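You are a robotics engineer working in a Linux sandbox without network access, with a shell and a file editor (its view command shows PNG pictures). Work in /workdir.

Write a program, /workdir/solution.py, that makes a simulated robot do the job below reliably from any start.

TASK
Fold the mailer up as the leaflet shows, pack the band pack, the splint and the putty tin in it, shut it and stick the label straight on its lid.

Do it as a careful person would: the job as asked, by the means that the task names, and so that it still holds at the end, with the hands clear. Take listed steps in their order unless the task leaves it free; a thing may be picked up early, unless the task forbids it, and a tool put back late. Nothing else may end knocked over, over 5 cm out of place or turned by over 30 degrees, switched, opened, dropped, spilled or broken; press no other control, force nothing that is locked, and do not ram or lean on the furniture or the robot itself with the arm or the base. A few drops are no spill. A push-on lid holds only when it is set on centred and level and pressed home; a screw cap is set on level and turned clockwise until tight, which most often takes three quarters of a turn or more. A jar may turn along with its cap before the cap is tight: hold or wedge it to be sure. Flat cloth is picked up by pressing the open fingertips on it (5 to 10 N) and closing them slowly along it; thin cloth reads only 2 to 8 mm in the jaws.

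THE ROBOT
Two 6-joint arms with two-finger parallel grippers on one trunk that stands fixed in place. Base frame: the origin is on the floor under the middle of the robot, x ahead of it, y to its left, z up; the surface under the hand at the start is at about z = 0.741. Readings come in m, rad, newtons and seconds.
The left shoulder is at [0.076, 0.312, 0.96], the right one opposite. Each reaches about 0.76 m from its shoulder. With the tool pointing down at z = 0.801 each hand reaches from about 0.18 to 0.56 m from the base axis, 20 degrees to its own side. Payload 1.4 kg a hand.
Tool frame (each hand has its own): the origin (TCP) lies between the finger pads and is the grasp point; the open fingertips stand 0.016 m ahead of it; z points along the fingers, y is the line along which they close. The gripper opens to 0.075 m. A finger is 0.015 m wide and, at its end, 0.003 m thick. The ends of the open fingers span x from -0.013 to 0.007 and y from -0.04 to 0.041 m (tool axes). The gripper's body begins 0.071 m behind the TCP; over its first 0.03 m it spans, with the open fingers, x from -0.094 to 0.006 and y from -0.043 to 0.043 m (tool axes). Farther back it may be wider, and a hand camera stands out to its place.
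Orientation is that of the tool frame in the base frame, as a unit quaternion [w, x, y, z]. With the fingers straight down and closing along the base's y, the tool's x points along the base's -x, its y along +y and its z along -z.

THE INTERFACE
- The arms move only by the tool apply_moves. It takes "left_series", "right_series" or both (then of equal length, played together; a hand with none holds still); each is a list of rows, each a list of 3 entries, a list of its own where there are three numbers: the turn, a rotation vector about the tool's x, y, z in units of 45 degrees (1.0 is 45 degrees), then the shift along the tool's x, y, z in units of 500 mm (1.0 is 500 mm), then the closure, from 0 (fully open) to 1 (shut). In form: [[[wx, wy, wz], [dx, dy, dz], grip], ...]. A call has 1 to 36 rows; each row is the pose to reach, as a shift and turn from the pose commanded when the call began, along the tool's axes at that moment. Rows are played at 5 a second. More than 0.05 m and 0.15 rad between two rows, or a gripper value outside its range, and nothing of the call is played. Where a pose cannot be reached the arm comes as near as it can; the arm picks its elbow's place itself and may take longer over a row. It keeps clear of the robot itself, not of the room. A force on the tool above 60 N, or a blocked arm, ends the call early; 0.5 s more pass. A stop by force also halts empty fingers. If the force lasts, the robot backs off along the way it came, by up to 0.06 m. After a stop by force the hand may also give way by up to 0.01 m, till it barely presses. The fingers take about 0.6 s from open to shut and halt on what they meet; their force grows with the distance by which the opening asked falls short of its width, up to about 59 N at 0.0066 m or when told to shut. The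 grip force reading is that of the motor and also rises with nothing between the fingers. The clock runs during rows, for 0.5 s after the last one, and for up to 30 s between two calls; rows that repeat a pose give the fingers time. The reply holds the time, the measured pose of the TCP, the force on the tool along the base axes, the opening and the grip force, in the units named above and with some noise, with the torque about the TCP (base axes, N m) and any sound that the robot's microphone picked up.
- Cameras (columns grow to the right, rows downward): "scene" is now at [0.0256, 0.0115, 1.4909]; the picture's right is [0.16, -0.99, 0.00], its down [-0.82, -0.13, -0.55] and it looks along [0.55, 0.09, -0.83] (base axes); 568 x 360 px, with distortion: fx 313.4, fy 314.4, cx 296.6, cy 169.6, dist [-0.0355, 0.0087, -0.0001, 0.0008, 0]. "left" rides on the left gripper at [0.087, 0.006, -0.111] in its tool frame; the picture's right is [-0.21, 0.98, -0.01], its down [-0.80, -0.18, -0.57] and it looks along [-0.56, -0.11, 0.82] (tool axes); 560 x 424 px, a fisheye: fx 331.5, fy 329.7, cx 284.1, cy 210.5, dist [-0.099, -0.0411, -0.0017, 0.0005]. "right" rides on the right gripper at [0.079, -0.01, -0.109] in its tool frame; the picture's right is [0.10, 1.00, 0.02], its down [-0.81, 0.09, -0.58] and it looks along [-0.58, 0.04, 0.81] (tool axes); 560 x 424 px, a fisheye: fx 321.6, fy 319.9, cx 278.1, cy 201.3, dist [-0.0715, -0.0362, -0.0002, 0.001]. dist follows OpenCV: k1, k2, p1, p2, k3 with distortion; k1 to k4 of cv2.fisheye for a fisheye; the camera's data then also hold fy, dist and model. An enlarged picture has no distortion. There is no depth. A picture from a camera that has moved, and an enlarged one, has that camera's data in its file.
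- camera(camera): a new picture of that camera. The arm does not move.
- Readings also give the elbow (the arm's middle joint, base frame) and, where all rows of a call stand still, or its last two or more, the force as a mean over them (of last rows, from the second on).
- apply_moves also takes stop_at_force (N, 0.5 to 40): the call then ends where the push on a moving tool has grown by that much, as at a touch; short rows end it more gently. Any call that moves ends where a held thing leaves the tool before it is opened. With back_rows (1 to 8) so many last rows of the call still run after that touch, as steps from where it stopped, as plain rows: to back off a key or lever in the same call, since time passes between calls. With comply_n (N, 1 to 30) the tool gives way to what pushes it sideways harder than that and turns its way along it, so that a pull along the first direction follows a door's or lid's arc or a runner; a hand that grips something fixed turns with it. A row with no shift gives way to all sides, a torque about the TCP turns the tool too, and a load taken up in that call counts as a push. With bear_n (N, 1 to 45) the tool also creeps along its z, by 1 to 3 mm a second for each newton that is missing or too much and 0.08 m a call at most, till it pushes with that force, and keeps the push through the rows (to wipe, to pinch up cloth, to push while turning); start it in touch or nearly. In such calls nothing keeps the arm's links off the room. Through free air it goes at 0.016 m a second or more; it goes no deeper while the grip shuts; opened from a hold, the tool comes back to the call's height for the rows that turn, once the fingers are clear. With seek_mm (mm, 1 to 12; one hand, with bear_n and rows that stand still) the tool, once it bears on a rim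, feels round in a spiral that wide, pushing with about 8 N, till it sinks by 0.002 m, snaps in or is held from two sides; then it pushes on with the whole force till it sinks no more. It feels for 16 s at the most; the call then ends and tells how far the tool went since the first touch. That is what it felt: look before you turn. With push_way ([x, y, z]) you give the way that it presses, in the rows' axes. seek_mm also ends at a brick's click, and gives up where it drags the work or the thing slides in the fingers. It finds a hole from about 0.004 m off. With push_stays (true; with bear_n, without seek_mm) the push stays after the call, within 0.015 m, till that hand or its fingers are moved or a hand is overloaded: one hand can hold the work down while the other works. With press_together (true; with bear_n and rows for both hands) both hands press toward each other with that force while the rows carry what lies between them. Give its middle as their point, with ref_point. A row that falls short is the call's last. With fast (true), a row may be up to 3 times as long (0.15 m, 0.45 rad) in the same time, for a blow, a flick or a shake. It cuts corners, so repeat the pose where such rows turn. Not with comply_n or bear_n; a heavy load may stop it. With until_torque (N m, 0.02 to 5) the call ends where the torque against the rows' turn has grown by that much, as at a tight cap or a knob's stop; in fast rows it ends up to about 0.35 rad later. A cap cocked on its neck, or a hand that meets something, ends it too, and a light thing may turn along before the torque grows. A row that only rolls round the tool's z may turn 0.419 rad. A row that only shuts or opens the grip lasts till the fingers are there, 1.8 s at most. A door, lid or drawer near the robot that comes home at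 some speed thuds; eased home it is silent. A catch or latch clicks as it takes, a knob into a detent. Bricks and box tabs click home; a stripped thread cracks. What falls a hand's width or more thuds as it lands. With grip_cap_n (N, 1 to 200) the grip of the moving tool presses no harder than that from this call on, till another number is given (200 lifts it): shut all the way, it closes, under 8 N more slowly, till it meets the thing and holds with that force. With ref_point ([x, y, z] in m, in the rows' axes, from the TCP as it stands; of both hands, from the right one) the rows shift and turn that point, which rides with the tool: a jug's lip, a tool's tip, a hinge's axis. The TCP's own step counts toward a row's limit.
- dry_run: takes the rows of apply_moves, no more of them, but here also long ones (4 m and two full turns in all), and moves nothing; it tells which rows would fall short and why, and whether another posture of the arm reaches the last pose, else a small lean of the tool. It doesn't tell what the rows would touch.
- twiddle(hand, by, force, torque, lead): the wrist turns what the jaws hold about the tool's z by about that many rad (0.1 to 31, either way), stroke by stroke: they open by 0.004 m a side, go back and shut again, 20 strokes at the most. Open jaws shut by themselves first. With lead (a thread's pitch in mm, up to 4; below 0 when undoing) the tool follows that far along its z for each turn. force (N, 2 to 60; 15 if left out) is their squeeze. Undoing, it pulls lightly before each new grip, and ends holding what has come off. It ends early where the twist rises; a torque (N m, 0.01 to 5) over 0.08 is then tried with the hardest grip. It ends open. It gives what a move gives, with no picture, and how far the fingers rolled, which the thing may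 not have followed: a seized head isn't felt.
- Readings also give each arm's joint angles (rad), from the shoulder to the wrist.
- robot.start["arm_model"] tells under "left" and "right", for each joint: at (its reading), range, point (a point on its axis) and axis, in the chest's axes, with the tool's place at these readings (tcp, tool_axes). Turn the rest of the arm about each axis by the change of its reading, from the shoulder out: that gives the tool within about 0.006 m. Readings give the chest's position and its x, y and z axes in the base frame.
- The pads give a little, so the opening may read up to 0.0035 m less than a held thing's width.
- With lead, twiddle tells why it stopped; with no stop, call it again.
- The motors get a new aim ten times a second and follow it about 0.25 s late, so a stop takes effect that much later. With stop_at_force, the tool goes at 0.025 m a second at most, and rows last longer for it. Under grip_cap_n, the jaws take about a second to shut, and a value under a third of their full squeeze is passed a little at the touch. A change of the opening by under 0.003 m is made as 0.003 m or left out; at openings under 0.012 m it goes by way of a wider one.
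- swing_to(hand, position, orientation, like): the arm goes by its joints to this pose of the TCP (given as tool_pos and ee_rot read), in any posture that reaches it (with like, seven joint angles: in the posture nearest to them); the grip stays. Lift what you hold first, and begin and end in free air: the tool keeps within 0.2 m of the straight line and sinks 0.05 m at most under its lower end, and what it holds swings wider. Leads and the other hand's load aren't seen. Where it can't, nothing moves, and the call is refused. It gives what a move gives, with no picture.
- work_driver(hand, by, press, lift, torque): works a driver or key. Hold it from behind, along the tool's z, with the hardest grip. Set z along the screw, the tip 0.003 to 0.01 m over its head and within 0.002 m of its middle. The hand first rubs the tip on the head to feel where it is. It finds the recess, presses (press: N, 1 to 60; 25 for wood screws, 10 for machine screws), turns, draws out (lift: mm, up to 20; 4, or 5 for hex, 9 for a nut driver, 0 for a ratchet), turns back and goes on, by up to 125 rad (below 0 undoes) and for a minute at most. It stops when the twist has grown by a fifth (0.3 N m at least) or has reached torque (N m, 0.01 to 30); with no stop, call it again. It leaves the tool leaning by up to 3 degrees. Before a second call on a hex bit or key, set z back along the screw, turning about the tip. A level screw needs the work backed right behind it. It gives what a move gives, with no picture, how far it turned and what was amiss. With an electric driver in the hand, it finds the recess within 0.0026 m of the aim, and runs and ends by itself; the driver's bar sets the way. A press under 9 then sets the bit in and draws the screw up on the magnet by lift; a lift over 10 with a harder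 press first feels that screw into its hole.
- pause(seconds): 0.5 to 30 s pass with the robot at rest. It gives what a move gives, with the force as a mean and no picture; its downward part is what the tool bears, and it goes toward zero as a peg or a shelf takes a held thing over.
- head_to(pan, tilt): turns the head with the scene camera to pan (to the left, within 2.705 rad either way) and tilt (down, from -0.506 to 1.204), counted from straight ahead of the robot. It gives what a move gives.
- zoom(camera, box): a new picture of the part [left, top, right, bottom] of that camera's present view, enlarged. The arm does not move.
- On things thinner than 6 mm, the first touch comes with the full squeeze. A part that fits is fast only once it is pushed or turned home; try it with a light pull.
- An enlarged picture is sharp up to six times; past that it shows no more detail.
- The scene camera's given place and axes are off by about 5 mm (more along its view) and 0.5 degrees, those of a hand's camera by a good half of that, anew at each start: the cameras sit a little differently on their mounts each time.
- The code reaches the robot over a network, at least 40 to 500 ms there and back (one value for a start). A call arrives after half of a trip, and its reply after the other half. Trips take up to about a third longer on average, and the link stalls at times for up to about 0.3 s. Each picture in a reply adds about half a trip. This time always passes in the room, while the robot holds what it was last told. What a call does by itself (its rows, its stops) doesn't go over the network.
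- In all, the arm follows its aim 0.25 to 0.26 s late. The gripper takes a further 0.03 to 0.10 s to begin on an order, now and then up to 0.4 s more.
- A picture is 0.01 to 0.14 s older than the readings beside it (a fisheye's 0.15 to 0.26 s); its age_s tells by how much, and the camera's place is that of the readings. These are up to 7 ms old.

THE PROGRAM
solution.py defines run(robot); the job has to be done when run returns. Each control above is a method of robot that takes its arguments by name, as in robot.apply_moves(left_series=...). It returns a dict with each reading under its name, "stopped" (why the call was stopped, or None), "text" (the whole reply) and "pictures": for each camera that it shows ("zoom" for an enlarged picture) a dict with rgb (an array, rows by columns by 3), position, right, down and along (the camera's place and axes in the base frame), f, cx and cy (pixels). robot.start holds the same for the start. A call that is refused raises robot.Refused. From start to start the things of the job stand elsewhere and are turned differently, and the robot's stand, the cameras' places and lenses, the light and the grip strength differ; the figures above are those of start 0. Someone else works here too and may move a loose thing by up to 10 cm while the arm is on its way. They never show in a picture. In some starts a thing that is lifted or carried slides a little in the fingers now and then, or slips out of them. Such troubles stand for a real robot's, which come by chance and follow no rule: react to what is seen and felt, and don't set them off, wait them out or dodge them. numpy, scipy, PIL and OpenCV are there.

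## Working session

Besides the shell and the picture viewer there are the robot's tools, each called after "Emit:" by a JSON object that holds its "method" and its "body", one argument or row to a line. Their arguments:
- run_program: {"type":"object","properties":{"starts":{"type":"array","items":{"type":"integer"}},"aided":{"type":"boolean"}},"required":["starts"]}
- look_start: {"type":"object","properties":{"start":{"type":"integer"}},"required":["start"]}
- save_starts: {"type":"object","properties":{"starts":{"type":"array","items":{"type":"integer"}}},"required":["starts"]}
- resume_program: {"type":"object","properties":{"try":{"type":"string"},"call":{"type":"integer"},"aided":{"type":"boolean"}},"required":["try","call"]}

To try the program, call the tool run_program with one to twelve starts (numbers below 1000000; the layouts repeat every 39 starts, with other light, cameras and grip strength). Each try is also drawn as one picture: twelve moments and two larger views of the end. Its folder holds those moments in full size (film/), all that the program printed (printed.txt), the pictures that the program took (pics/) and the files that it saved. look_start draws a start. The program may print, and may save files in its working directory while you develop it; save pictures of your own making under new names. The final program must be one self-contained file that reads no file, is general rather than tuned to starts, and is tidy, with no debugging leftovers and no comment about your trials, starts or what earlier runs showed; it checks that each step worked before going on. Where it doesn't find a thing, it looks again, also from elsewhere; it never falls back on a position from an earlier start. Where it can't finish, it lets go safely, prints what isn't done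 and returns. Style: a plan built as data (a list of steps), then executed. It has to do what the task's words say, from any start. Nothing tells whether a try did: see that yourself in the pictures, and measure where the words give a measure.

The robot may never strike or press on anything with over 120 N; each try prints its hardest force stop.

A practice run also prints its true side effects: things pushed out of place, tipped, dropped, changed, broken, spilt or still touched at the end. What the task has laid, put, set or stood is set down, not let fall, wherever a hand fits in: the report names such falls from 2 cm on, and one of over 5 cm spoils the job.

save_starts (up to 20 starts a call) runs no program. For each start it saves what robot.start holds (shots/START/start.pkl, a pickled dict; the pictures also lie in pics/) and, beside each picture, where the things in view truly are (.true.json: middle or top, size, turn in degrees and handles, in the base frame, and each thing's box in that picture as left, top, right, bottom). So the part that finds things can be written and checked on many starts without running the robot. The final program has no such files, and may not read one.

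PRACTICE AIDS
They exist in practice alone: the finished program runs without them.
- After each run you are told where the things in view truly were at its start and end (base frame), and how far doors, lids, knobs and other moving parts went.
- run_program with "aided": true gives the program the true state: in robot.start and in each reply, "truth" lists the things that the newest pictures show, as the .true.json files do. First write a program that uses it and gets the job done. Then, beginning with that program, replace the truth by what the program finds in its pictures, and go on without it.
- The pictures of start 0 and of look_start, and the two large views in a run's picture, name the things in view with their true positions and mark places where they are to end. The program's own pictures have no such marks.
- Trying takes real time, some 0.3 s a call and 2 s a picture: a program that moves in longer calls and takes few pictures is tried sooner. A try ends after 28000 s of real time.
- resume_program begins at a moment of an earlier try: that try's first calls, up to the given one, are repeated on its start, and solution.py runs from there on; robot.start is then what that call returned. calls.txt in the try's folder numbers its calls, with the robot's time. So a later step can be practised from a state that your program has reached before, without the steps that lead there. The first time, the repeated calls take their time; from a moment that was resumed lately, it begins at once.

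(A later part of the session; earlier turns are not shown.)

```bash
cd /workdir && cat exp/dev.py; cat tools/res.py
```

```text
# ---- development helpers
import time,pickle,traceback,base64,zlib
np.set_printoptions(formatter={'float':lambda v:'%.0f'%v},linewidth=200)
_LOG=open('log.txt','w')
NOW=[0,0];FELL=[];UNTIL=[]
def log(*a):
    _LOG.write(' '.join(map(str,a))+'\n');_LOG.flush()
def print(*a): log('PRINT',*a)
TRUE_NAMES={'front wall':'front','back wall':'back','lid':'lid','tuck flap':'tuck'};SHORT={'front':'F','back':'B','lid':'lid','tuck':'tuck'}
for _s in HANDS:
    for _n,_m,_k in (('front ear','front ear','fe'),('back ear','back ear','be'),('outer wall','outer','o'),('wall top','top','t'),('inner wall','inner','i'),('lid wing','wing','w')):
        TRUE_NAMES[f'{_s} {_n}']=f'{_s} {_m}';SHORT[f'{_s} {_m}']=_s[0].upper()+_k
TRUTH={};TRUE_ANGLES={};FRESH=set()
def take_truth(r):
    if r.get('truth'): FRESH.clear()
    for t in r.get('truth') or []:
        TRUTH[t['name']]=t
        if 'now' in t and t['name'][7:] in TRUE_NAMES: TRUE_ANGLES[TRUE_NAMES[t['name'][7:]]]=t['now'];FRESH.add(TRUE_NAMES[t['name'][7:]])
KNOWN=('stops so far','time_s','chest','head pan','left joints','right joints')+tuple(h+'_'+k for h in HANDS for k in ('tool','ee','contact','moment','opening','grip','joint','elbow','mean'))
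def callers(n=7): return '>'.join(f.name for f in traceback.extract_stack()[-n-2:-2] if f.name[0] not in '_<' and f.name not in('play','move','note','execute','perform'))
def wrapped(owner,name):
    def deco(f):
        space=globals() if owner is None else None
        old=space[name] if space else getattr(owner,name)
        def _new(*a,**k): return f(old,*a,**k)
        space.__setitem__(name,_new) if space else setattr(owner,name,_new)
    return deco
@wrapped(Eyes,'corrected')
def _(old,self,r,camera):
    _moved(r);return old(self,r,camera)
def _moved(r):
    before=dict(TRUTH);take_truth(r);NOW[1]+=1
    if any(TRUTH[n]['centre'][2]<.6 for n in ('mailer',*ITEMS) if n in TRUTH) and not FELL: FELL.append(1);raise RuntimeError('fell')
    for n in ('mailer','label',*ITEMS):
        c,d=before.get(n),TRUTH.get(n)
        if c and not VERB[0] and (math.dist(c['centre'],d['centre'])>.004 or abs(c['yaw']-d['yaw'])>2) and not (n!='mailer' and re.search('carry|label',callers(14))) and not (n=='mailer' and re.search('slide|drag',callers(14))):
            log('   MOVED',n,f"[{NOW[0]:.0f}s]",np.subtract(d['centre'],c['centre'])*1000,'%.0f'%(d['yaw']-c['yaw']),callers())
@wrapped(Rig,'note')
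def _(old,self,r):
    NOW[0]=r['time_s'];_moved(r)
    e=' ; '.join(l for l in r['text'].replace(r['stopped'] or '@','').split('\n') if l and not l.startswith(KNOWN))
    if e or r['stopped']: log('   >>',f"[{r['time_s']:.0f}s]",r['stopped'] or '',e[:200],callers())
    return old(self,r)
def true_mailer():
    m=TRUTH['mailer'];return level(*m['centre'][:2],(m['centre'][2]+sum(m['foot_top_z']))/3-0.0015,m['yaw']*DEG)
def pstr(T): return f"{T[:3,3]*1000} {yaw_of(T)/DEG:.0f}"
def estr(T,t,period=360): return f"err{(T[:2,3]-t['centre'][:2])*1000} {wrap(yaw_of(T)/DEG-t['yaw'],period):.1f}" if t else ''
def astr(b):
    s=''
    for n,k in SHORT.items():
        a,t=b.angles[n],TRUE_ANGLES.get(n,0)
        if 'top' in n: continue
        if 'inner' in n: h=n.split()[0];a,t=rolled(b.angles,h),t+TRUE_ANGLES.get(h+' top',0)
        if n in b.locked_creases() and (n not in FRESH or abs(a-t)<4): continue
        if abs(a)>2.5 or n in FRESH and abs(t)>4: s+=f" {k}={a:.0f}"+(f"(!{t:.0f})" if n in FRESH and abs(a-t)>4 else '')
    return s
@wrapped(MailerFit,'track')
def _(old,*a):
    r=old(*a);COVER.append(r[2]);return r
COVER=[]
@wrapped(None,'find_mailer')
def _(old,b):
    COVER.clear();t=time.process_time()
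    try: old(b)
    finally: log(f"  SEEN [{NOW[0]:.0f}s] {pstr(b.mailer)} {estr(b.mailer,TRUTH.get('mailer'))} c{np.array(COVER)*100} {time.process_time()-t:.0f}s |"+astr(b))
@wrapped(None,'find_blank')
def _(old,b):
    old(b);log(f"  BLANK {pstr(b.mailer)} {estr(b.mailer,TRUTH.get('mailer'))} dz{(b.mailer[2,3]-true_mailer()[2,3])*1e3 if TRUTH else 0:.1f} edge {b.edge[0]:.3f} {b.edge[1]:.2f}")
@wrapped(None,'find_item')
def _(old,b,n):
    was=b.items.get(n)
    try: old(b,n)
    except Trouble: log('  ITEM',n,'NOT FOUND');raise
    i,t=b.items[n],TRUTH.get(n)
    if not was or gap(was.place,i.place)[0]>.003 or 'pack' in callers(2): log(f"  ITEM {n} {pstr(i.place)} {estr(i.place,t,180)} size{i.size*1e3}",*((np.array(t['size'])*1e3,'tilt',t['tilt']) if t else ()),'in',pstr(inverse(b.mailer)@i.place))
@wrapped(None,'find_label')
def _(old,b):
    old(b);t=TRUTH.get('label');log(f"  LABEL {pstr(b.label)} {estr(b.label,t)}",'dz%.1f'%((b.label[2,3]-t['centre'][2])*1e3) if t else '')
def snapshot(b):
    d={k:v for k,v in vars(b).items() if k not in('rig','arms','eyes','random','items')};d['items']={n:vars(i) for n,i in b.items.items()}
    return dict(bench=d,arms={h:(a.errors,a.mount) for h,a in b.arms.items()},correction=b.eyes.correction,call=NOW[1])
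SNAPS=[]
@wrapped(None,'perform')
def _(old,b,step,attempt):
    SNAPS.append(pickle.loads(pickle.dumps(snapshot(b))));pickle.dump(SNAPS,open('snaps.pkl','wb'))
    log(f"STEP [{NOW[0]:.0f}s #{NOW[1]}] {step.what} ({attempt}) cpu {time.process_time():.0f}");old(b,step,attempt)
@wrapped(Trouble,'__init__')
def _(old,self,*a):
    old(self,*a);self.where=callers(6)
Trouble.__str__=lambda self:self.args[0]+' @'+self.where
def resumed(robot,blob):
    s=pickle.loads(zlib.decompress(base64.b64decode(blob)));r=robot.pause(seconds=0.5)
    for h in HANDS: r['pictures'].update(robot.camera(camera=h)['pictures'])
    robot.start=r;b=Bench(Rig(robot));vars(b).update(s['bench']);b.items={n:Item(**i) for n,i in b.items.items()};b.eyes.correction=s['correction']
    for h,a in b.arms.items(): a.errors,a.mount=s['arms'][h];b.rig.come_to_rest(h)
    b.eyes.turn(HEAD_POSES[0]);NOW[1]+=s['call']+3;return b
def state(b,tag,*hands):
    s=f"   [{NOW[0]:.0f}s] {tag}: ";Mi=inverse(b.mailer)
    for h in hands:
        a=b.arms[h];s+=f"{h[0]} tip{apply(Mi@a.at,TIP)*1000} z{(Mi@a.at)[:3,2]*9} F{Mi[:3,:3]@a.force} o{a.opening*1000:.0f} "
    log(s,' '.join(f"{SHORT[n]}={a:.0f}" for n,a in TRUE_ANGLES.items() if n in FRESH and abs(a-b.seen[n])>5))
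VERB=[0];SHOT=[]
@wrapped(Bench,'play')
def _(old,self,*sts,**k):
    n=len(sts[0].stops);step=VERB[0] or n
    for i in range(0,n,step):
        ps=[st[i:i+step] for st in sts];old(self,*ps,**k)
        if SHOT and not k: shot(self,*SHOT)
        if VERB[0] or not k and n>5: state(self,f"{i+len(ps[0].stops)}/{n} lag"+''.join(f"{self.mailer[:3,:3].T@self.short_of(p)*1000}" for p in ps),*[p.hand for p in ps],*(self.holds if not VERB[0] or HOLDS else ()))
HOLDS=[]
def shot(b,p=(0,0,30),w=.16): b.eyes.close_up(apply(b.mailer,np.array(p)*MM),w,w*.7)
def why(b,hand,stop):
    r=b.room(hand,stop.angles,stop.without,(PARKED[OTHER[hand]],1.));T=b.mailer@stop.poses;ok=solve_arm(hand,T)[1]>.04
    log('why: reach',ok.sum(),'of',len(ok));T=T[ok]
    if not len(T): return
    g=r.clearance(T,stop.closure,True);F=folded({**b.angles,**stop.angles})
    for k in np.argsort(-g)[:1]:
        parts={n:apply(b.mailer@F[n],PANEL_POINTS[n]) for n in PANELS if n not in stop.without};parts={n:p[p[:,2]>b.mailer[2,3]+.005] for n,p in parts.items()};parts.update({n:p for n,p in b.things.items() if n not in stop.without})
        far=whole_arm(OTHER[hand],PARKED[OTHER[hand]],1.)
        base=Room(b.arms[hand],r.table,np.zeros((0,3)),far).clearance(T[k:k+1],stop.closure,True)[0]
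        gs={n:Room(b.arms[hand],-1,p,far).clearance(T[k:k+1],stop.closure,True)[0] for n,p in parts.items() if len(p)}
        log('  why z',(inverse(b.mailer)@T[k])[:3,2]*9,'x',(inverse(b.mailer)@T[k])[:3,0]*9,'table/trunk %.0f other %.0f'%(base*1e3,r.from_robot(T[k:k+1],stop.closure)[0]*1e3),{n:round(v*1e3) for n,v in gs.items() if v<.006})
WHY=[1]
@wrapped(Bench,'plan')
def _(old,self,hand,*choices):
    try: return old(self,hand,*choices)
    except Trouble as e:
        m=re.search(r'stop (\d+)',str(e))
        if m and WHY[0] and not re.search('dragging|at_ear|carrying|rehearse',callers(12)): why(self,hand,choices[-1][int(m[1])])
        raise
@wrapped(Room,'route')
def _(old,self,start,goal,closure,random):
    try: return old(self,start,goal,closure,random)
    except Trouble:
        E=np.array([start,goal]);log('why route: gaps',self.clearance(E,closure)*1e3,'robot',self.from_robot(E,closure)*1e3,'room',solve_arm(self.hand,E)[1]*100,'at',(E[:,:3,3]*1e3).ravel(),closure);raise
@wrapped(None,'camera_over_blank')
def _(old,view,mailer):
    NOW[1]+=1;guess=view.pose;c=old(view,mailer);CAL.append('-' if c is None else '%.0f/%.1f'%(gap(guess,c)[0]*1e3,gap(guess,c)[1]/DEG))
    if len(CAL)==10: log('  CAL',*CAL);CAL.clear()
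    return c
CAL=[]
for _n in ('drag',):
    @wrapped(None,_n)
    def _(old,b,frames,n=_n):
        old(b,frames);log(f"  {n.upper()} {len(frames)} to {pstr(frames[-1])}, got to {pstr(b.mailer)}")
for _n in ('carry','hook'):
    @wrapped(None,_n)
    def _(old,b,name,*a,n=_n):
        s=pstr(b.items[name].place);old(b,name,*a);log(f"  {n.upper()} {name} {s} to {pstr(b.items[name].place)}")
@wrapped(Bench,'rehearse')
def _(old,b,action,mailer,items=()):
    def act(*a):
        try: action(*a)
        except Trouble as e: log('   not at',pstr(mailer),e.args[0][4:],'hold'*('hold' in e.where),*items);raise
    return old(b,act,mailer,items)
@wrapped(None,'execute')
def _(old,b,plan):
    t=time.time()
    if UNTIL: plan=plan[:[s.what for s in plan].index(UNTIL[0])]
    try: return old(b,plan)
    except Exception: log('CRASH',*['\n  '+l.strip()[:170] for l in traceback.format_exc().split('\n') if l.strip() and l.strip()[0] not in '~^'][-5:]);return []
    finally: SNAPS.append(snapshot(b));pickle.dump(SNAPS,open('snaps.pkl','wb'));log(f"END [{NOW[0]:.0f}s #{NOW[1]}] real {time.time()-t:.0f} cpu {time.process_time():.0f}")

BADS=[]
@wrapped(MailerFit,'track')
def _(old,self,mailer,guesses,turns):
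    r=old(self,mailer,guesses,turns);A=r[1];T={n:TRUE_ANGLES[n] for n in FRESH}
    e=max([abs(A[n]-T[n]) for n in T if not re.search('top|inner',n)]+[abs(rolled(A,h)-rolled(T,h)) for h in HANDS if h+' top' in T and h+' inner' in T]+[0])
    if e>9 or r[2]<.88 or 20<guesses[-1]['lid']: BADS.append(dict(call=NOW[1],pose=self.view.pose,height=self.height,locked=self.locked,mailer=mailer,guesses=guesses,turns=list(turns),truth=T,e=e));pickle.dump(BADS,open('bads.pkl','wb'))
    return r
EYE=[]
def hand_shot(b,hand,tag,**k):
    b.rig.wait();r=b.rig.robot.camera(camera=hand);_moved(r);a=b.arms[hand];p=dict(r['pictures'][hand]);p['rgb']=cv2.imencode('.png',p['rgb'])[1]
    EYE.append(dict(tag=tag,call=NOW[1],pic=p,pose=a.at@a.camera_mount(),tool=a.at,mailer=b.mailer,label=b.label,truth=copy.deepcopy({n:TRUTH.get(n) for n in ('label','mailer',*ITEMS)}),**k));pickle.dump(EYE,open('eye.pkl','wb'))
@wrapped(Bench,'begin')
def _(old,b,st):
    r=old(b,st);c=callers(3)
    if c.endswith('stick_label') and len(st.stops)<12: hand_shot(b,st.hand,'label')
    return r
@wrapped(Bench,'home_in')
def _(old,b,hand,*a):
    old(b,hand,*a)
    if callers(3).endswith('stick_label') and b.holds: hand_shot(b,hand,'hanging');shot(b,(0,0,90));t=TRUTH.get('label');log('   hanging',*((np.array(t['centre'])*1e3,t['yaw'],t['tilt']) if t else ()))
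@wrapped(None,'has_moved')
def _(old,*a):
    NOW[1]+=1;return old(*a)
LABELS=[]
@wrapped(None,'fit_label')
def _(old,*a):
    LABELS.append(old(*a));return LABELS[-1]
@wrapped(None,'is_labelled')
def _(old,b):
    r=old(b);L=LABELS[-1];log('  LABELLED',r,L is not None and pstr(inverse(b.mailer)@L))
    if TRUTH: t,m=TRUTH['label'],TRUTH['mailer'];log('  STUCK',apply(inverse(level(*m['centre'][:2],b.mailer[2,3],m['yaw']*DEG)),np.array(t['centre']))*1e3,'yaw',t['yaw']-m['yaw'],'tilt',t['tilt'],'lid',TRUE_ANGLES['lid'])
    return r
@wrapped(Bench,'play')
def _(old,b,*sts,**k):
    old(b,*sts,**k)
    if callers(3).endswith('shut_lid') and TRUTH:
        T=TRUE_ANGLES;log(f"   LID {sts[0].stops[-1].angles['lid']:.0f}: tip{b.tip('left')} box{b.mailer[:3,:3].T@(np.array(TRUTH['mailer']['centre'])-b.mailer[:3,3])*1e3}",*(SHORT[n]+' %.0f'%T[n]+'?'*(n not in FRESH) for n in ('lid','tuck') if n in T))
import sys,pickle,zlib,base64,glob
d=glob.glob(f'/workdir/runs/{sys.argv[1]}')[0];S=pickle.load(open(d+'/snaps.pkl','rb'));s=[s for s in S if s['call']==int(sys.argv[2])][0]
print(f"BLOB={base64.b64encode(zlib.compress(pickle.dumps(s)))!r}")
print('''def run(robot):
    b=resumed(robot,BLOB)
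    try: go(b)
    except Trouble as e: log('Trouble',e)
    except Exception: log('CRASH',traceback.format_exc()[-700:])
''')
```

```bash
cd /workdir && for s in 276 280 296 298 308 309 311 279 304 291; do echo == $s; awk '/^STEP/{p=($0~"shut the lid \\(0")} p' runs/150_start$s/log.txt | grep -E "LID|MOVED mailer" | sed -E 's/\[[0-9]+s\] //; s/  +/ /g' | tr '\n' ';' | cut -c1-620; echo; done
```

```text
== 276
 LID 8: tip[-20 33 168] box[-3 -6 -3] lid 10 tuck 118; MOVED mailer [7 0 0] 0 ; LID 72: tip[-21 -33 79] box[-3 1 -3] lid 76 tuck 125; LID 90: tip[-18 -52 58] box[-3 3 -3] lid 91 tuck 89; LID 60: tip[-22 -48 177] box[-3 3 -3] lid 91 tuck 89;

== 280
 LID 14: tip[-19 23 160] box[9 -2 9] lid 17 tuck 120; MOVED mailer [7 2 0] 0 ; LID 72: tip[-18 -30 82] box[7 5 9] lid 73 tuck 135; LID 90: tip[-16 -53 57] box[7 5 9] lid 91 tuck 89; LID 60: tip[-22 -48 176] box[7 4 9] lid 91 tuck 89;

== 296
 LID 9: tip[-21 31 165] box[1 3 -8] lid 9 tuck 116; MOVED mailer [-9 -1 0] 0 ; MOVED mailer [9 0 0] 0 ; LID 72: tip[-18 -27 85] box[2 3 -8] lid 70 tuck 144; MOVED mailer [-6 0 0] 1 ; LID 90: tip[-17 -57 58] box[2 -3 -8] lid 91 tuck 89; LID 60: tip[-23 -47 177] box[2 -3 -8] lid 91 tuck 89;

== 298
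 LID 8: tip[-18 32 172] box[-2 -2 -3] lid 13 tuck 115; MOVED mailer [5 0 0] -1 ; LID 72: tip[-19 -32 80] box[-2 3 -3] lid 75 tuck 131; LID 90: tip[-18 -53 58] box[-2 6 -3] lid 91 tuck 89; LID 60: tip[-21 -48 177] box[-2 6 -3] lid 91 tuck 89;

== 308
 LID 8: tip[-20 32 166] box[-2 -3 -3] lid 8 tuck 119; LID 72: tip[-20 -32 83] box[-2 -3 -3] lid 71 tuck 136; LID 90: tip[-17 -51 57] box[-2 -1 -3] lid 91 tuck 89; LID 60: tip[-23 -48 178] box[-2 -1 -3] lid 91 tuck 89;

== 309
 LID 8: tip[-20 32 164] box[-4 -1 -7] lid 8 tuck 118; LID 72: tip[-19 -32 80] box[-4 -1 -7] lid 73 tuck 138; LID 90: tip[-15 -52 57] box[-4 1 -7] lid 91 tuck 89; LID 60: tip[-22 -47 178] box[-4 1 -7] lid 91 tuck 89;

== 311
 LID 10: tip[-20 30 169] box[2 6 -10] lid 11 tuck 107; MOVED mailer [5 -7 0] 0 ; MOVED mailer [6 0 0] -1 ; MOVED mailer [0 7 0] 0 ; LID 72: tip[-22 -31 79] box[2 17 -10] lid 76 tuck 124; MOVED mailer [-5 4 0] 1 ; LID 90: tip[-27 -58 58] box[-1 11 -10] lid 91 tuck 89; LID 60: tip[-19 -48 179] box[-1 11 -10] lid 91 tuck 89;

== 279
 LID 8: tip[-18 31 178] box[-4 -1 1] lid 18 tuck 85; MOVED mailer [6 -2 0] -1 ; MOVED mailer [25 1 0] -5 ; LID 72: tip[-22 -29 79] box[-5 30 1] lid 78 tuck 74; MOVED mailer [-5 -1 0] 1 ; LID 90: tip[-18 -53 65] box[-4 25 1] lid 87 tuck 48; MOVED mailer [-6 2 0] 2 ; LID 60: tip[-21 -47 176] box[-5 19 1] lid 54 tuck 55;

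== 304
 LID 8: tip[-15 34 179] box[5 5 -6] lid 17 tuck 71; MOVED mailer [7 2 0] -3 ; MOVED mailer [15 0 0] -3 ; MOVED mailer [9 -1 0] -3 ; LID 72: tip[-23 -29 79] box[4 36 -6] lid 78 tuck 70; MOVED mailer [-4 -2 0] 1 ; LID 90: tip[-18 -54 64] box[6 33 -6] lid 87 tuck 48; MOVED mailer [-7 2 0] 2 ; LID 60: tip[-22 -46 177] box[4 26 -6] lid 54 tuck 54;

== 291
 MOVED mailer [5 0 0] -1 ; LID 17: tip[-21 17 157] box[-2 4 -1] lid 21 tuck 112; LID 72: tip[-20 -30 78] box[-3 8 -1] lid 75 tuck 126; MOVED mailer [-3 -3 0] 0 ; LID 90: tip[-18 -51 74] box[-1 6 -1] lid 79 tuck 99; MOVED mailer [-6 2 0] 1 ; LID 60: tip[-22 -48 176] box[-3 0 -1] lid 49 tuck 74;
```

```bash
cd /workdir && for s in 275 286 279 276; do echo == $s; awk '/^STEP/{p=($0~"(bend|fold) the tuck flap \\(0")} p' runs/150_start$s/log.txt | grep -E "lag|MOVED mailer" | sed -E 's/\[[0-9]+s\] //; s/  +/ /g' | cut -c1-160; done; ls runs/150_start279/pics | tail -150 | head -40 | tr '\n' ' '; cat tools/pic.py
```

```text
== 275
 MOVED mailer [20 4 0] 2 
 MOVED mailer [-8 -3 0] -2 
 MOVED mailer [-20 3 0] 2 
 MOVED mailer [-7 1 0] 1 
== 286
 MOVED mailer [39 1 0] -1 
 MOVED mailer [-17 0 0] 4 
 MOVED mailer [-5 0 0] 2 
 MOVED mailer [-17 -7 0] 3 
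 MOVED mailer [-11 -1 0] 3 
== 279
 MOVED mailer [17 2 0] 3 
 MOVED mailer [-10 -1 0] -3 
 MOVED mailer [11 -2 0] -1 
== 276
224_zoom.json 224_zoom.png 225_zoom.json 225_zoom.png 226_zoom.json 226_zoom.png 227_zoom.json 227_zoom.png 242_zoom.json 242_zoom.png 243_zoom.json 243_zoom.png 244_zoom.json 244_zoom.png 245_zoom.json 245_zoom.png 257_zoom.json 257_zoom.png 258_zoom.json 258_zoom.png 259_zoom.json 259_zoom.png 260_zoom.json 260_zoom.png 272_zoom.json 272_zoom.png 273_zoom.json 273_zoom.png 274_zoom.json 274_zoom.png 275_zoom.json 275_zoom.png 288_zoom.json 288_zoom.png 289_zoom.json 289_zoom.png 291_zoom.json 291_zoom.png 292_zoom.json 292_zoom.png """python3 tools/pic.py RUN:CALL[,CALL] ... [cols=3 scale=.8 crop=l,t,r,b] -> tmp/m.png ; last zoom at or before the call"""
import sys,glob,cv2,numpy as np
def zoomfile(run,call):
    d='/workdir/runs/'+run;C=[int(l.split()[0]) for l in open(d+'/calls.txt') if l.split()[-1]=='zoom'];F=sorted(glob.glob(d+'/pics/*zoom.png'),key=lambda f:int(f.split('/')[-1].split('_')[0]))
    C=C[len(C)-len(F):];return F[max(k for k,c in enumerate(C) if c<=call)]
if __name__=='__main__':
    o=dict(cols='3',scale='.8',crop='');o.update(a.split('=') for a in sys.argv[1:] if '=' in a);ims=[]
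    for a in sys.argv[1:]:
        if ':' in a:
            r,cs=a.split(':')
            for c in cs.split(','):
                im=cv2.imread(zoomfile(r,int(c)));im=cv2.resize(im,(568,360))
                if o['crop']: l,t,R,b=map(int,o['crop'].split(','));im=im[t:b,l:R]
                im=cv2.resize(im,None,fx=float(o['scale']),fy=float(o['scale']),interpolation=cv2.INTER_AREA);cv2.putText(im,r.split('start')[1]+'#'+c,(3,12),0,.4,(0,255,255));ims.append(im)
    c=min(int(o['cols']),len(ims));ims+=[ims[0]*0]*(-len(ims)%c);cv2.imwrite('/workdir/tmp/m.png',np.vstack([np.hstack(ims[i:i+c]) for i in range(0,len(ims),c)]))
```

```bash
cd /workdir && cat src/pack.py; awk '/^STEP.*pack the/{p=1} /^STEP.*bend the lid/{p=0} p' runs/150_start291/log.txt | grep -E "STEP|ITEM|CARRY" | cut -c1-150; ls runs/150_start291
```

```text
# ---------------------------------------------------------------- packing

GRIP_TILTS = np.arange(-24, 57, 8)


def turned(place, *degrees):
    return place @ pose(rot(np.outer(degrees, EZ) * DEG))


def gripping(name, places, opening, high=0, **more):
    """A stop with the fingers across a thing's width, for some places (mailer's frame); the first is liked best."""
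    turns = rot(np.outer((0, 180), EZ) * DEG)[:, None] @ rot(np.outer(GRIP_TILTS, -EY) * DEG) @ axes(-EZ, -EX)
    poses = (places[:, None] @ touch((0, 0, 4), EZ, turns=turns.reshape(-1, 3, 3)).poses).reshape(-1, 4, 4)
    tilts = np.resize(GRIP_TILTS, len(poses))
    costs = ((tilts - 20) / 60) ** 2 + 0.4 * (np.arange(len(poses)) >= 2 * len(GRIP_TILTS))
    return Stop(pose(None, high * MM * EZ) @ poses, costs, closure=closure_for(opening), grasps=tilts,
                **{"without": (name,), **more})


def free_grips(bench, name):
    """The turns of a thing's place at which both fingers come down clear of its neighbours, and how wide they open."""
    item = bench.items[name]
    places = turned(item.place, *(range(0, 180, 15) if name == TIN else (0, -8, 8)))
    from_others = distances(*(cloud for other, cloud in bench.things.items() if other in ITEMS and other != name))
    for wide in np.minimum(75, item.size[1] / MM + np.array([28, 16])):
        prints = np.array([(x, s * (wide / 2 + y), 0) for x in (-14, 0, 14) for s in (-1, 1) for y in (0, 9)]) * MM
        free = from_others[cells(apply(places, prints))].min(1) > 6 * MM
        if free.any():
            return inverse(bench.mailer) @ places[free], wide
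    raise Trouble(f"the fingers have no room beside the {name}")


def carrying(bench, name, places, spare, high):
    """Stops that lift a thing so high, set it down at one of the places and let go by so many mm."""
    (here, wide), width = free_grips(bench, name), bench.items[name].size[1] / MM
    loose = min(75, width + spare)
    return [gripping(name, here, wide, 60), gripping(name, here, wide), gripping(name, here, width, high),
            gripping(name, places, width, high, swing=170), gripping(name, places, width, 24),
            gripping(name, places, width, speed=0.03, without=tuple(ITEMS)), gripping(name, places, loose, without=tuple(ITEMS)),
            gripping(name, places, loose, 24, speed=0.04), gripping(name, places, loose, 85)]


def hooking(bench, name, hand):
    """Stops that draw the nearer end of a far thing toward the shoulder, which turns it lengthwise to the arm."""
    item = bench.items[name]
    here, toward = inverse(bench.mailer) @ item.place, unit(apply(inverse(item.place), ARM_BASE[hand]) * (1, 1, 0))
    way = toward if name == TIN else unit(toward + np.sign(toward) * EY)
    start = -0.05 * way if name == TIN else np.sign(toward) * (item.size * (0.3, -0.5, 0) - 0.024 * EY) - 0.006 * toward
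    return [touch(apply(here, start + way * pull * MM) / MM + high * EZ, EZ, near(2, -EZ, 70), without=(name,), speed=0.05)
            for pull, high in ((0, 45), (0, 5), (45, 5), (85, 5), (75, 45))]


def seats(bench, name):
    """Where a thing may lie in the box: the cartons at its ends, clear of the wings, and the tin between them.

    A carton goes in with its outer edge raised, which keeps the thick part of the finger off the side wall.
    """
    edges = {}
    for other, item in bench.items.items():
        if other not in (name, TIN) and other in bench.achieved:
            x = (inverse(bench.mailer) @ item.place)[0, 3]
            edges[np.sign(x)] = x - np.sign(x) * item.size[1] / 2
    if name == TIN:
        return [turned(level((edges.get(-1, -0.03) + edges.get(1, 0.03)) / 2, 0.008, CARD, 0), 90, 75, 105)]
    width = bench.items[name].size[1]
    return [about((s * (0.078 - width), 0, CARD), -s * 14 * DEG * EY) @ turned(level(s * (0.078 - width / 2), 0.005, CARD, 0), 90)
            for s in (1, -1) if s not in edges]


def is_inside(bench, name):
    x, y, _ = (inverse(bench.mailer) @ bench.items[name].place)[:3, 3]
    return abs(x) < 0.08 and abs(y) < 0.04


def loose_items(bench):
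    return [name for name in ITEMS if name not in bench.achieved]


def free_spots(bench, name, mailer, needed):
    """Places in easy reach where a thing is out of the way of the work on a mailer at this pose."""
    place = bench.items[name].place
    shoulder = ARM_BASE[nearer_hands(place)[0]]
    taken = [cloud for other, cloud in bench.things.items() if other != name]
    taken += [apply(bench.mailer @ T, PANEL_POINTS[panel]) for panel, T in folded(bench.angles).items() if panel]
    room, reach = distances(*taken, *needed), np.linalg.norm((GRID - shoulder)[..., :2], axis=2)
    from_work = distances(box_points(mailer @ pose(None, HUB), (0.56, 0.4, 0.01)))
    liking = np.minimum(room, 0.11) + 0.5 * np.minimum(from_work, 0.12) - 0.3 * np.abs(reach - 0.36)
    liking -= 0.05 * np.linalg.norm((GRID - place[:3, 3])[..., :2], axis=2)
    liking[(room < 0.06) | (bench.inland(GRID) < 0.07) | (GRID[..., 0] < 0.28) | (np.abs(GRID[..., 1]) > 0.55)] = -np.inf
    for _ in range(3):
        spot = GRID.reshape(-1, 3)[liking.argmax()]
        if np.isfinite(liking.max()):
            yield turned(inverse(bench.mailer) @ level(*spot[:2], bench.mailer[2, 3], 0), 0, -30, 30, -60, 60, 90)
        liking[np.linalg.norm(GRID - spot, axis=2) < 0.06] = -np.inf


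def nearer_hands(place):
    return HANDS if place[1, 3] > 0 else HANDS[::-1]


def plan_carrying(bench, name, choices, spare, high):
    for hand in nearer_hands(bench.items[name].place):
        with contextlib.suppress(Trouble):
            return bench.plan(hand, *(carrying(bench, name, places, spare, high) for places in choices))
    return None


def carry(bench, name, stroke):
    """Plays a carrying stroke, feeling by the jaws' opening whether the thing is still between them."""
    hand, rig, arm, item = stroke.hand, bench.rig, bench.arms[stroke.hand], bench.items[name]

    def feel():
        if abs(arm.opening - item.size[1]) > 9 * MM:
            raise Trouble(f"the {name} is not between the fingers")

    held = Stroke(hand, [replace(stop, closure=1) for stop in stroke.stops], stroke.poses)
    bench.begin(stroke)
    if has_moved(bench, hand, name):
        raise Trouble(f"the {name} has been moved")
    bench.play(stroke[1:2])
    bench.home_in(hand, stroke.poses[1], 1.5 * MM)
    if np.linalg.norm(bench.short_of(stroke[:2])) > 7 * MM:
        raise Trouble(f"the fingers do not get down beside the {name}")
    rig.grip(hand, 1, grip_cap_n=5)
    feel()
    bench.play(held[2:3])
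    feel()
    arm.load = 0.04
    del bench.things[name]
    try:
        bench.play(bench.begin(held[3:5]))
    except Trouble:
        bench.play(bench.begin(held[2:0:-1]))
        raise
    finally:
        bench.put(name, replace(item, place=stroke.poses[5] @ inverse(stroke.poses[1]) @ item.place))
    feel()
    bench.home_in(hand, stroke.poses[4])
    stroke.poses[5:] = pose(None, apply(arm.aim, TIP) - apply(stroke.poses[4], TIP)) @ stroke.poses[5:]
    bench.play(held[5:6])
    rig.release(hand, stroke.stops[6].closure)
    arm.load = 0.0
    bench.play(stroke[7:])


def hook(bench, name):
    hand = nearer_hands(bench.items[name].place)[0]
    bench.play(bench.begin(bench.plan(hand, hooking(bench, name, hand))))


def set_aside(bench, name, mailer, needed=()):
    """Lays a thing, or else one that crowds it, on a free spot; if it is out of the hands' reach, draws it nearer."""
    apart = {other: distances(bench.things[name])[cells(bench.things[other])].min() for other in loose_items(bench)}
    for thing in [name] + [other for other in apart if other != name and apart[other] < 0.03]:
        for places in free_spots(bench, thing, mailer, needed):
            if stroke := plan_carrying(bench, thing, [places], 28, 40):
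                return carry(bench, thing, stroke)
    return hook(bench, name)


def have_in_view(bench, attempt, name):
    """Makes sure that the standing lid does not hide a thing from the head camera."""
    item, view = bench.items[name], bench.eyes.whole
    card, thing = view.project(apply(bench.mailer, raised_points(bench.angles))), view.project(box_points(item.place, item.size))
    if not is_inside(bench, name) and np.linalg.norm(card[:, None] - thing, axis=2).min() < 3:
        raise Trouble(f"the lid hides the {name}")


def pack(bench, attempt, name):
    if not is_inside(bench, name):
        stroke = plan_carrying(bench, name, seats(bench, name), 7, 92)
        if not stroke:
            return set_aside(bench, name, bench.mailer)
        carry(bench, name, stroke)
        bench.step_back()
        find_mailer(bench)
        find_item(bench, name)
    if is_inside(bench, name):
        bench.achieved.add(name)
    return None
STEP [1038s #459] pack the band pack (0) cpu 108
  CARRY band pack [346 448 750] 103 to [414 17 759] -0
  ITEM band pack [415 19 753] 0 err[-0 -2] 0.1 size[82 48 19] [82 48 19] tilt 0 in [52 6 3] 90
STEP [1096s #495] pack the splint (0) cpu 111
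  CARRY splint [232 -177 750] 96 to [414 127 758] -0
  ITEM splint [412 126 753] -2 err[-0 -3] -1.0 size[71 42 18] [69 42 19] tilt 0 in [-55 3 3] 88
STEP [1132s #517] pack the putty tin (0) cpu 112
  CARRY putty tin [260 413 750] -3 to [417 74 753] -75
  ITEM putty tin [420 73 753] -5 err[0 -3] 48.2 size[50 50 18] [52 52 19] tilt 0 in [-3 11 3] 85
bads.pkl
calls.txt
film
film.png
log.txt
pics
printed.txt
snaps.pkl
solution.py
```

```bash
cd /workdir && awk '/^STEP/{p=($0~"shut the lid \\(0")} p' runs/150_start291/log.txt | cut -c1-170; python3 tools/pic.py 150_start291:613,624,634 scale=1 cols=3; ls runs/150_start291/film; sed -n 620,638p runs/150_start291/calls.txt | tr '\n' ';'
```

```text
STEP [1369s #614] shut the lid (0) cpu 123
   not at [401 85 750] -92 right hand has no room at stop 13 of its stroke 
   MOVED band pack [1379s] [-6 -4 8] -2 pinch>clamp>grip
   MOVED splint [1379s] [-5 -3 7] -6 pinch>clamp>grip
   MOVED putty tin [1379s] [-3 -7 8] -8 pinch>clamp>grip
   MOVED band pack [1383s] [11 -58 -8] 3 
   MOVED splint [1383s] [6 -58 -7] 3 
   MOVED putty tin [1383s] [9 -58 -8] 3 
  DRAG 3 to [410 25 750] -90, got to [410 25 750] -90
  SEEN [1391s] [408 23 750] -90 err[1 -2] -0.2 c[95] 0s | lid=9 tuck=74 Lw=90 Rw=90
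   MOVED mailer [1402s] [5 0 0] -1 
   MOVED splint [1402s] [6 0 0] -1 
   MOVED putty tin [1402s] [4 0 0] -1 
   LID 17: tip[-21 17 157] box[-2 4 -1] lid 21 tuck 112
   LID 72: tip[-20 -30 78] box[-3 8 -1] lid 75 tuck 126
   MOVED mailer [1413s] [-3 -3 0] 0 
   LID 90: tip[-18 -51 74] box[-1 6 -1] lid 79 tuck 99
   MOVED mailer [1424s] [-6 2 0] 1 
   MOVED band pack [1424s] [-4 2 0] 1 
   MOVED splint [1424s] [-7 2 0] 1 
   MOVED putty tin [1424s] [-6 2 0] 2 
   LID 60: tip[-22 -48 176] box[-3 0 -1] lid 49 tuck 74
  SEEN [1428s] [409 24 750] -90 err[1 -2] -0.1 c[96] 0s | lid=50
00_0s.png
01_20s.png
02_68s.png
03_121s.png
04_202s.png
05_321s.png
06_542s.png
07_680s.png
08_840s.png
09_1039s.png
10_1282s.png
11_1560s.png
620 1383.5 s apply_moves;621 1386.5 s apply_moves;622 1390.6 s apply_moves;623 1390.8 s zoom;624 1399.8 s apply_moves;625 1402.5 s apply_moves;626 1403.4 s apply_moves;627 1406.9 s apply_moves;628 1407.8 s apply_moves;629 1408.6 s apply_moves;630 1409.5 s apply_moves;631 1413.0 s apply_moves;632 1419.7 s pause;633 1423.6 s apply_moves;634 1427.5 s apply_moves;635 1427.7 s zoom;636 1435.1 s apply_moves;637 1437.6 s apply_moves;638 1439.5 s apply_moves;
```

View /workdir/tmp/m.png

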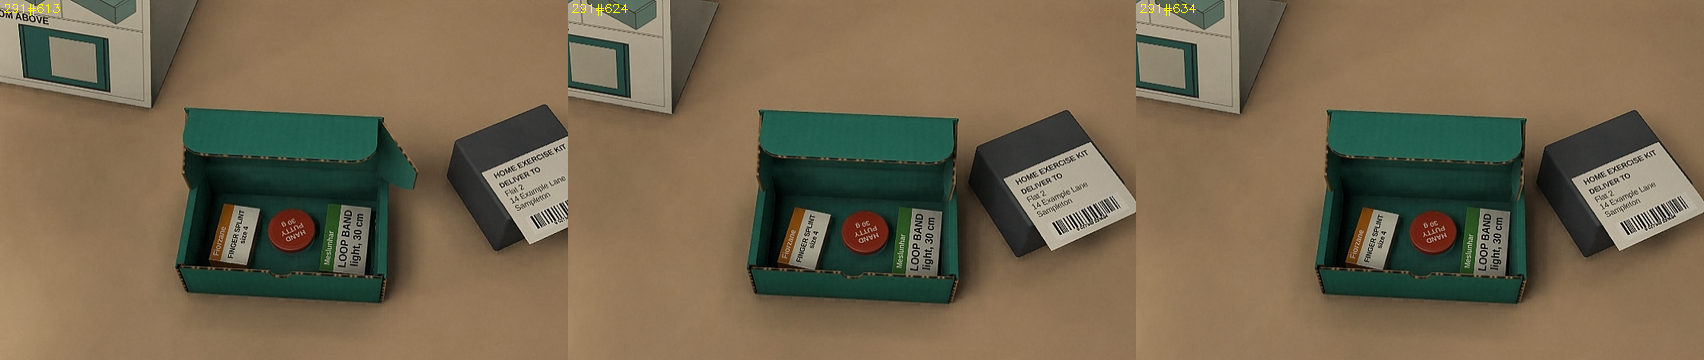

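```bash
cd /workdir && cat src/slide.py; python3 - <<E
import sys;sys.path.insert(0,'tools')
from pic import *
ims=[cv2.resize(cv2.imread(zoomfile('150_start291',c))[95:320,165:425],None,fx=1.6,fy=1.6,interpolation=cv2.INTER_CUBIC) for c in (541,573,598,624)]
cv2.imwrite('tmp/m.png',np.hstack(ims))
E
```

```text
# ---------------------------------------------------------------- putting the mailer where the hands can work

@dataclass
class Stand:
    """Where the mailer should lie for a step. Spots are (x, y, radius) in its frame, in mm."""

    ahead: float = None  # of the robot; with none, the mailer stays where it is
    bare: tuple = ()  # spots where the fingers need the bare table
    hidden: tuple = ()  # spots where nothing to be packed should be left


def carried_along(bench, stop, frames):
    """The same stop with the mailer at each of these poses."""
    return [replace(stop, poses=step @ stop.poses, without=tuple(PANELS)[1:])
            for step in inverse(bench.mailer) @ frames]


def within_reach(bench, frames):
    """Whether a hand could take the mailer's handle at these poses, with its wrist clear of the trunk."""
    found = np.zeros(frames.shape[:-2], bool)
    for hand in HANDS:
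        for grasp in by_handle(hand, handle_of(bench), bench.angles, 68).poses[1:18:3]:
            T = frames @ grasp
            found |= (solve_arm(hand, T)[1] > 0.1) & (apply(T, (-0.045, 0, -0.2))[..., 0] > 0.21)
    return found


def plan_dragging(bench, frames):
    """A stroke that takes the mailer by its handle along a way, as far as one hand can go with it."""
    handle, counts = handle_of(bench), {min(len(frames), most) for most in (12, 9, 7, 5, 4, 3, 2)}
    good_ends = np.append(within_reach(bench, frames[:-1]), True)
    for count, opening in product(sorted(counts, key=lambda count: (good_ends[count - 1], count), reverse=True), (44, 68)):
        for hand in nearer_hands(frames[count // 2] @ pose(None, PANELS[handle][3].mean(0))):
            way = carried_along(bench, by_handle(hand, handle, bench.angles), frames[1:count])
            with contextlib.suppress(Trouble):
                return bench.plan(hand, pinching([by_handle(hand, handle, bench.angles, opening), *way]))
    raise Trouble(f"no hand can draw the mailer by its {handle}")


def drag(bench, frames):
    stroke = plan_dragging(bench, frames)
    with bench.pinch(stroke) as rest:
        bench.play(rest)
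        bench.home_in(stroke.hand, stroke.poses[-1], 3 * MM)
        bench.shift(frames[len(rest.stops)])


def outline_of(bench):
    places = folded(bench.angles)
    return np.vstack([apply(places[name], along_outline(panel[3], 0.03)[0]) for name, panel in PANELS.items()])


def from_fixtures(bench):
    return distances(bench.things["feeder"], bench.things["leaflet"])


def best_place(bench, stand, action, content):
    """The pose of the mailer nearest to a stand's at which an action can be planned; content favours the present one."""
    here = np.array([*bench.mailer[:2, 3], yaw_of(bench.mailer)])
    scales = np.array([0.025, 0.06, 8 * DEG])
    wanted = np.array([stand.ahead, 0.04, -90 * DEG]) + scales * bench.whim[0] * (1.5, 1, 0.5)
    offsets = np.stack(np.meshgrid(np.arange(-3, 6, 0.25), np.arange(-2, 4.5, 0.25), np.arange(-3, 3.1, 0.5)), -1).reshape(-1, 3)
    offsets = np.vstack([wrap(here - wanted) / scales, offsets])
    x, y, yaw = (wanted + offsets * scales).T
    places = level(x, y, bench.mailer[2, 3], yaw)
    far = from_fixtures(bench)
    spare = np.minimum(far[cells(apply(places, outline_of(bench)))].min(1) - 0.005,
                       bench.inland(apply(places, PANELS["floor"][3])).min(1))
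    for spot in np.array(stand.bare) * MM:
        points = apply(places, spot * (1, 1, 0))
        spare = np.minimum.reduce([spare, far[cells(points)] - spot[2], bench.inland(points) - 0.012])
    costs = np.where((spare > 0.008) & (x > 0.305), np.sum(offsets ** 2, 1) + np.maximum(0, 0.022 - spare) / 0.002, np.inf)
    costs[0] = np.sum(offsets[0] ** 2) if spare[0] > 0 else np.inf
    ranks = np.sqrt(costs)
    ranks[0] -= content
    for _ in range(30):
        k = np.argmin(ranks)
        if np.isfinite(ranks[k]) and bench.rehearse(action, places[k]):
            return places[k] if k else bench.mailer
        ranks[np.linalg.norm(offsets - offsets[k], axis=1) < 0.9] = np.inf
    raise Trouble("there is no place for the mailer where the hands have room")


def frames_through(bench, stations, counts):
    """Poses of the mailer along stations (x and y of its hub, its yaw), with so many steps between each two."""
    legs = [stations[..., k, None, :] + np.diff(stations, axis=-2)[..., k, None, :] * np.arange(1, count + 1)[:, None] / count
            for k, count in enumerate(counts) if count]
    x, y, yaw = np.moveaxis(np.concatenate([stations[..., :1, :], *legs], -2), -1, 0)
    return level(x, y, bench.mailer[2, 3], yaw) @ pose(None, -HUB)


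def cells_swept(bench, frames):
    return cells(apply(frames.reshape(-1, 4, 4), outline_of(bench)).reshape(*frames.shape[:-2], -1, 3))


def way_to(bench, goal):
    """Poses that take the mailer to a goal on the table, clear of the fixtures and past few loose things."""
    start, end = (np.append(apply(T, HUB)[:2], yaw_of(T)) for T in (bench.mailer, goal))
    turn = wrap(end[2] - start[2])
    vias = [start[:2], end[:2], *GRID[75:145:7, 160:280:8, :2].reshape(-1, 2)]
    stations = np.array([[start, (*via, start[2] + a * turn), (*via, start[2] + b * turn), (*end[:2], start[2] + turn)]
                         for via in vias for a, b in ((1, 1), (0, 1), (0.5, 0.5), (0, 0))])
    legs = np.linalg.norm(np.diff(stations, axis=1) * (1, 1, 0.17), axis=2)
    counts = 6, 10, 6
    frames = frames_through(bench, stations, counts)
    swept = cells_swept(bench, frames)
    steps = np.repeat(legs / counts, counts, 1)
    lag = np.clip(start[2] - np.unwrap(yaw_of(frames)), -8 * DEG, 8 * DEG)  # the card trails a turn of its handle
    pivot = PANELS[handle_of(bench)][3].mean(0)
    trailing = frames @ level(*pivot, lag) @ pose(None, -pivot)
    crowding = np.interp(from_fixtures(bench), (0.008, 0.016, 0.035), (8, 1, 0))
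    crowded = crowding[swept].sum(2) + 0.5 * crowding[cells_swept(bench, trailing)].sum(2)
    costs = np.sum(steps * (1 + crowded[:, 1:]), 1) + 0.01 * (legs > 0).sum(1)
    costs += 20 * np.maximum(0, 0.09 - bench.inland(stations).min(1))
    costs += 4 * (1 - within_reach(bench, frames[:, 1::2]).mean(1))
    costs += sum(0.1 * (distances(bench.things[name])[swept].min((1, 2)) < 0.012) for name in loose_items(bench))
    k = np.argmin(costs)
    return frames_through(bench, stations[k], np.ceil(legs[k] / 0.04 - 0.01).astype(int))


def spot_points(place, spots, scale=1.0):
    rings = np.vstack([share * rim_of((2, 2, 0), True)[0][::4] for share in (0.3, 0.65, 1)])
    return [apply(place, ((x, y, 0) + scale * radius * rings) * MM) for x, y, radius in spots]


def hindering(bench, action):
    """The fewest loose things without which an action can be planned."""
    loose = loose_items(bench)
    choices = (names for count in range(len(loose) + 1) for names in combinations(loose, count))
    return next((names for names in choices if bench.rehearse(action, bench.mailer, set(loose) - set(names))), ())


def bring_to(bench, attempt, stand, action):
    """Moves the mailer to the best place for an action, after taking loose things out of its way."""
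    if bench.angles != bench.seen:
        find_mailer(bench)
    for round_ in range(14):
        glance_at_items(bench)
        goal = best_place(bench, stand, action, 1.2 + 0.1 * round_) if stand.ahead and bench.angles["lid"] < LOWERED else bench.mailer
        frames = [goal] if goal is bench.mailer else way_to(bench, goal)
        needed = spot_points(frames[-1], stand.bare, 0.6 + 0.25 * attempt) + spot_points(frames[-1], stand.hidden)
        if len(frames) > 1:
            needed += [apply(blend(A, B, np.array([0.5, 1])), outline_of(bench)).reshape(-1, 3) for A, B in zip(frames, frames[1:])]
        from_needed, from_card = distances(*needed), distances(apply(bench.mailer, outline_of(bench)))
        in_the_way = [name for name in loose_items(bench) if from_needed[cells(bench.things[name])].min()
                      < min(0.012, from_card[cells(bench.things[name])].min())]
        if len(frames) == 1:
            in_the_way += hindering(bench, action)
        if not in_the_way and len(frames) == 1:
            return
        with bench.trying("make room"):
            if in_the_way:
                set_aside(bench, min(in_the_way, key=lambda name: bench.items[name].place[0, 3]), frames[-1], needed)
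            else:
                drag(bench, frames)
        find_mailer(bench)
```

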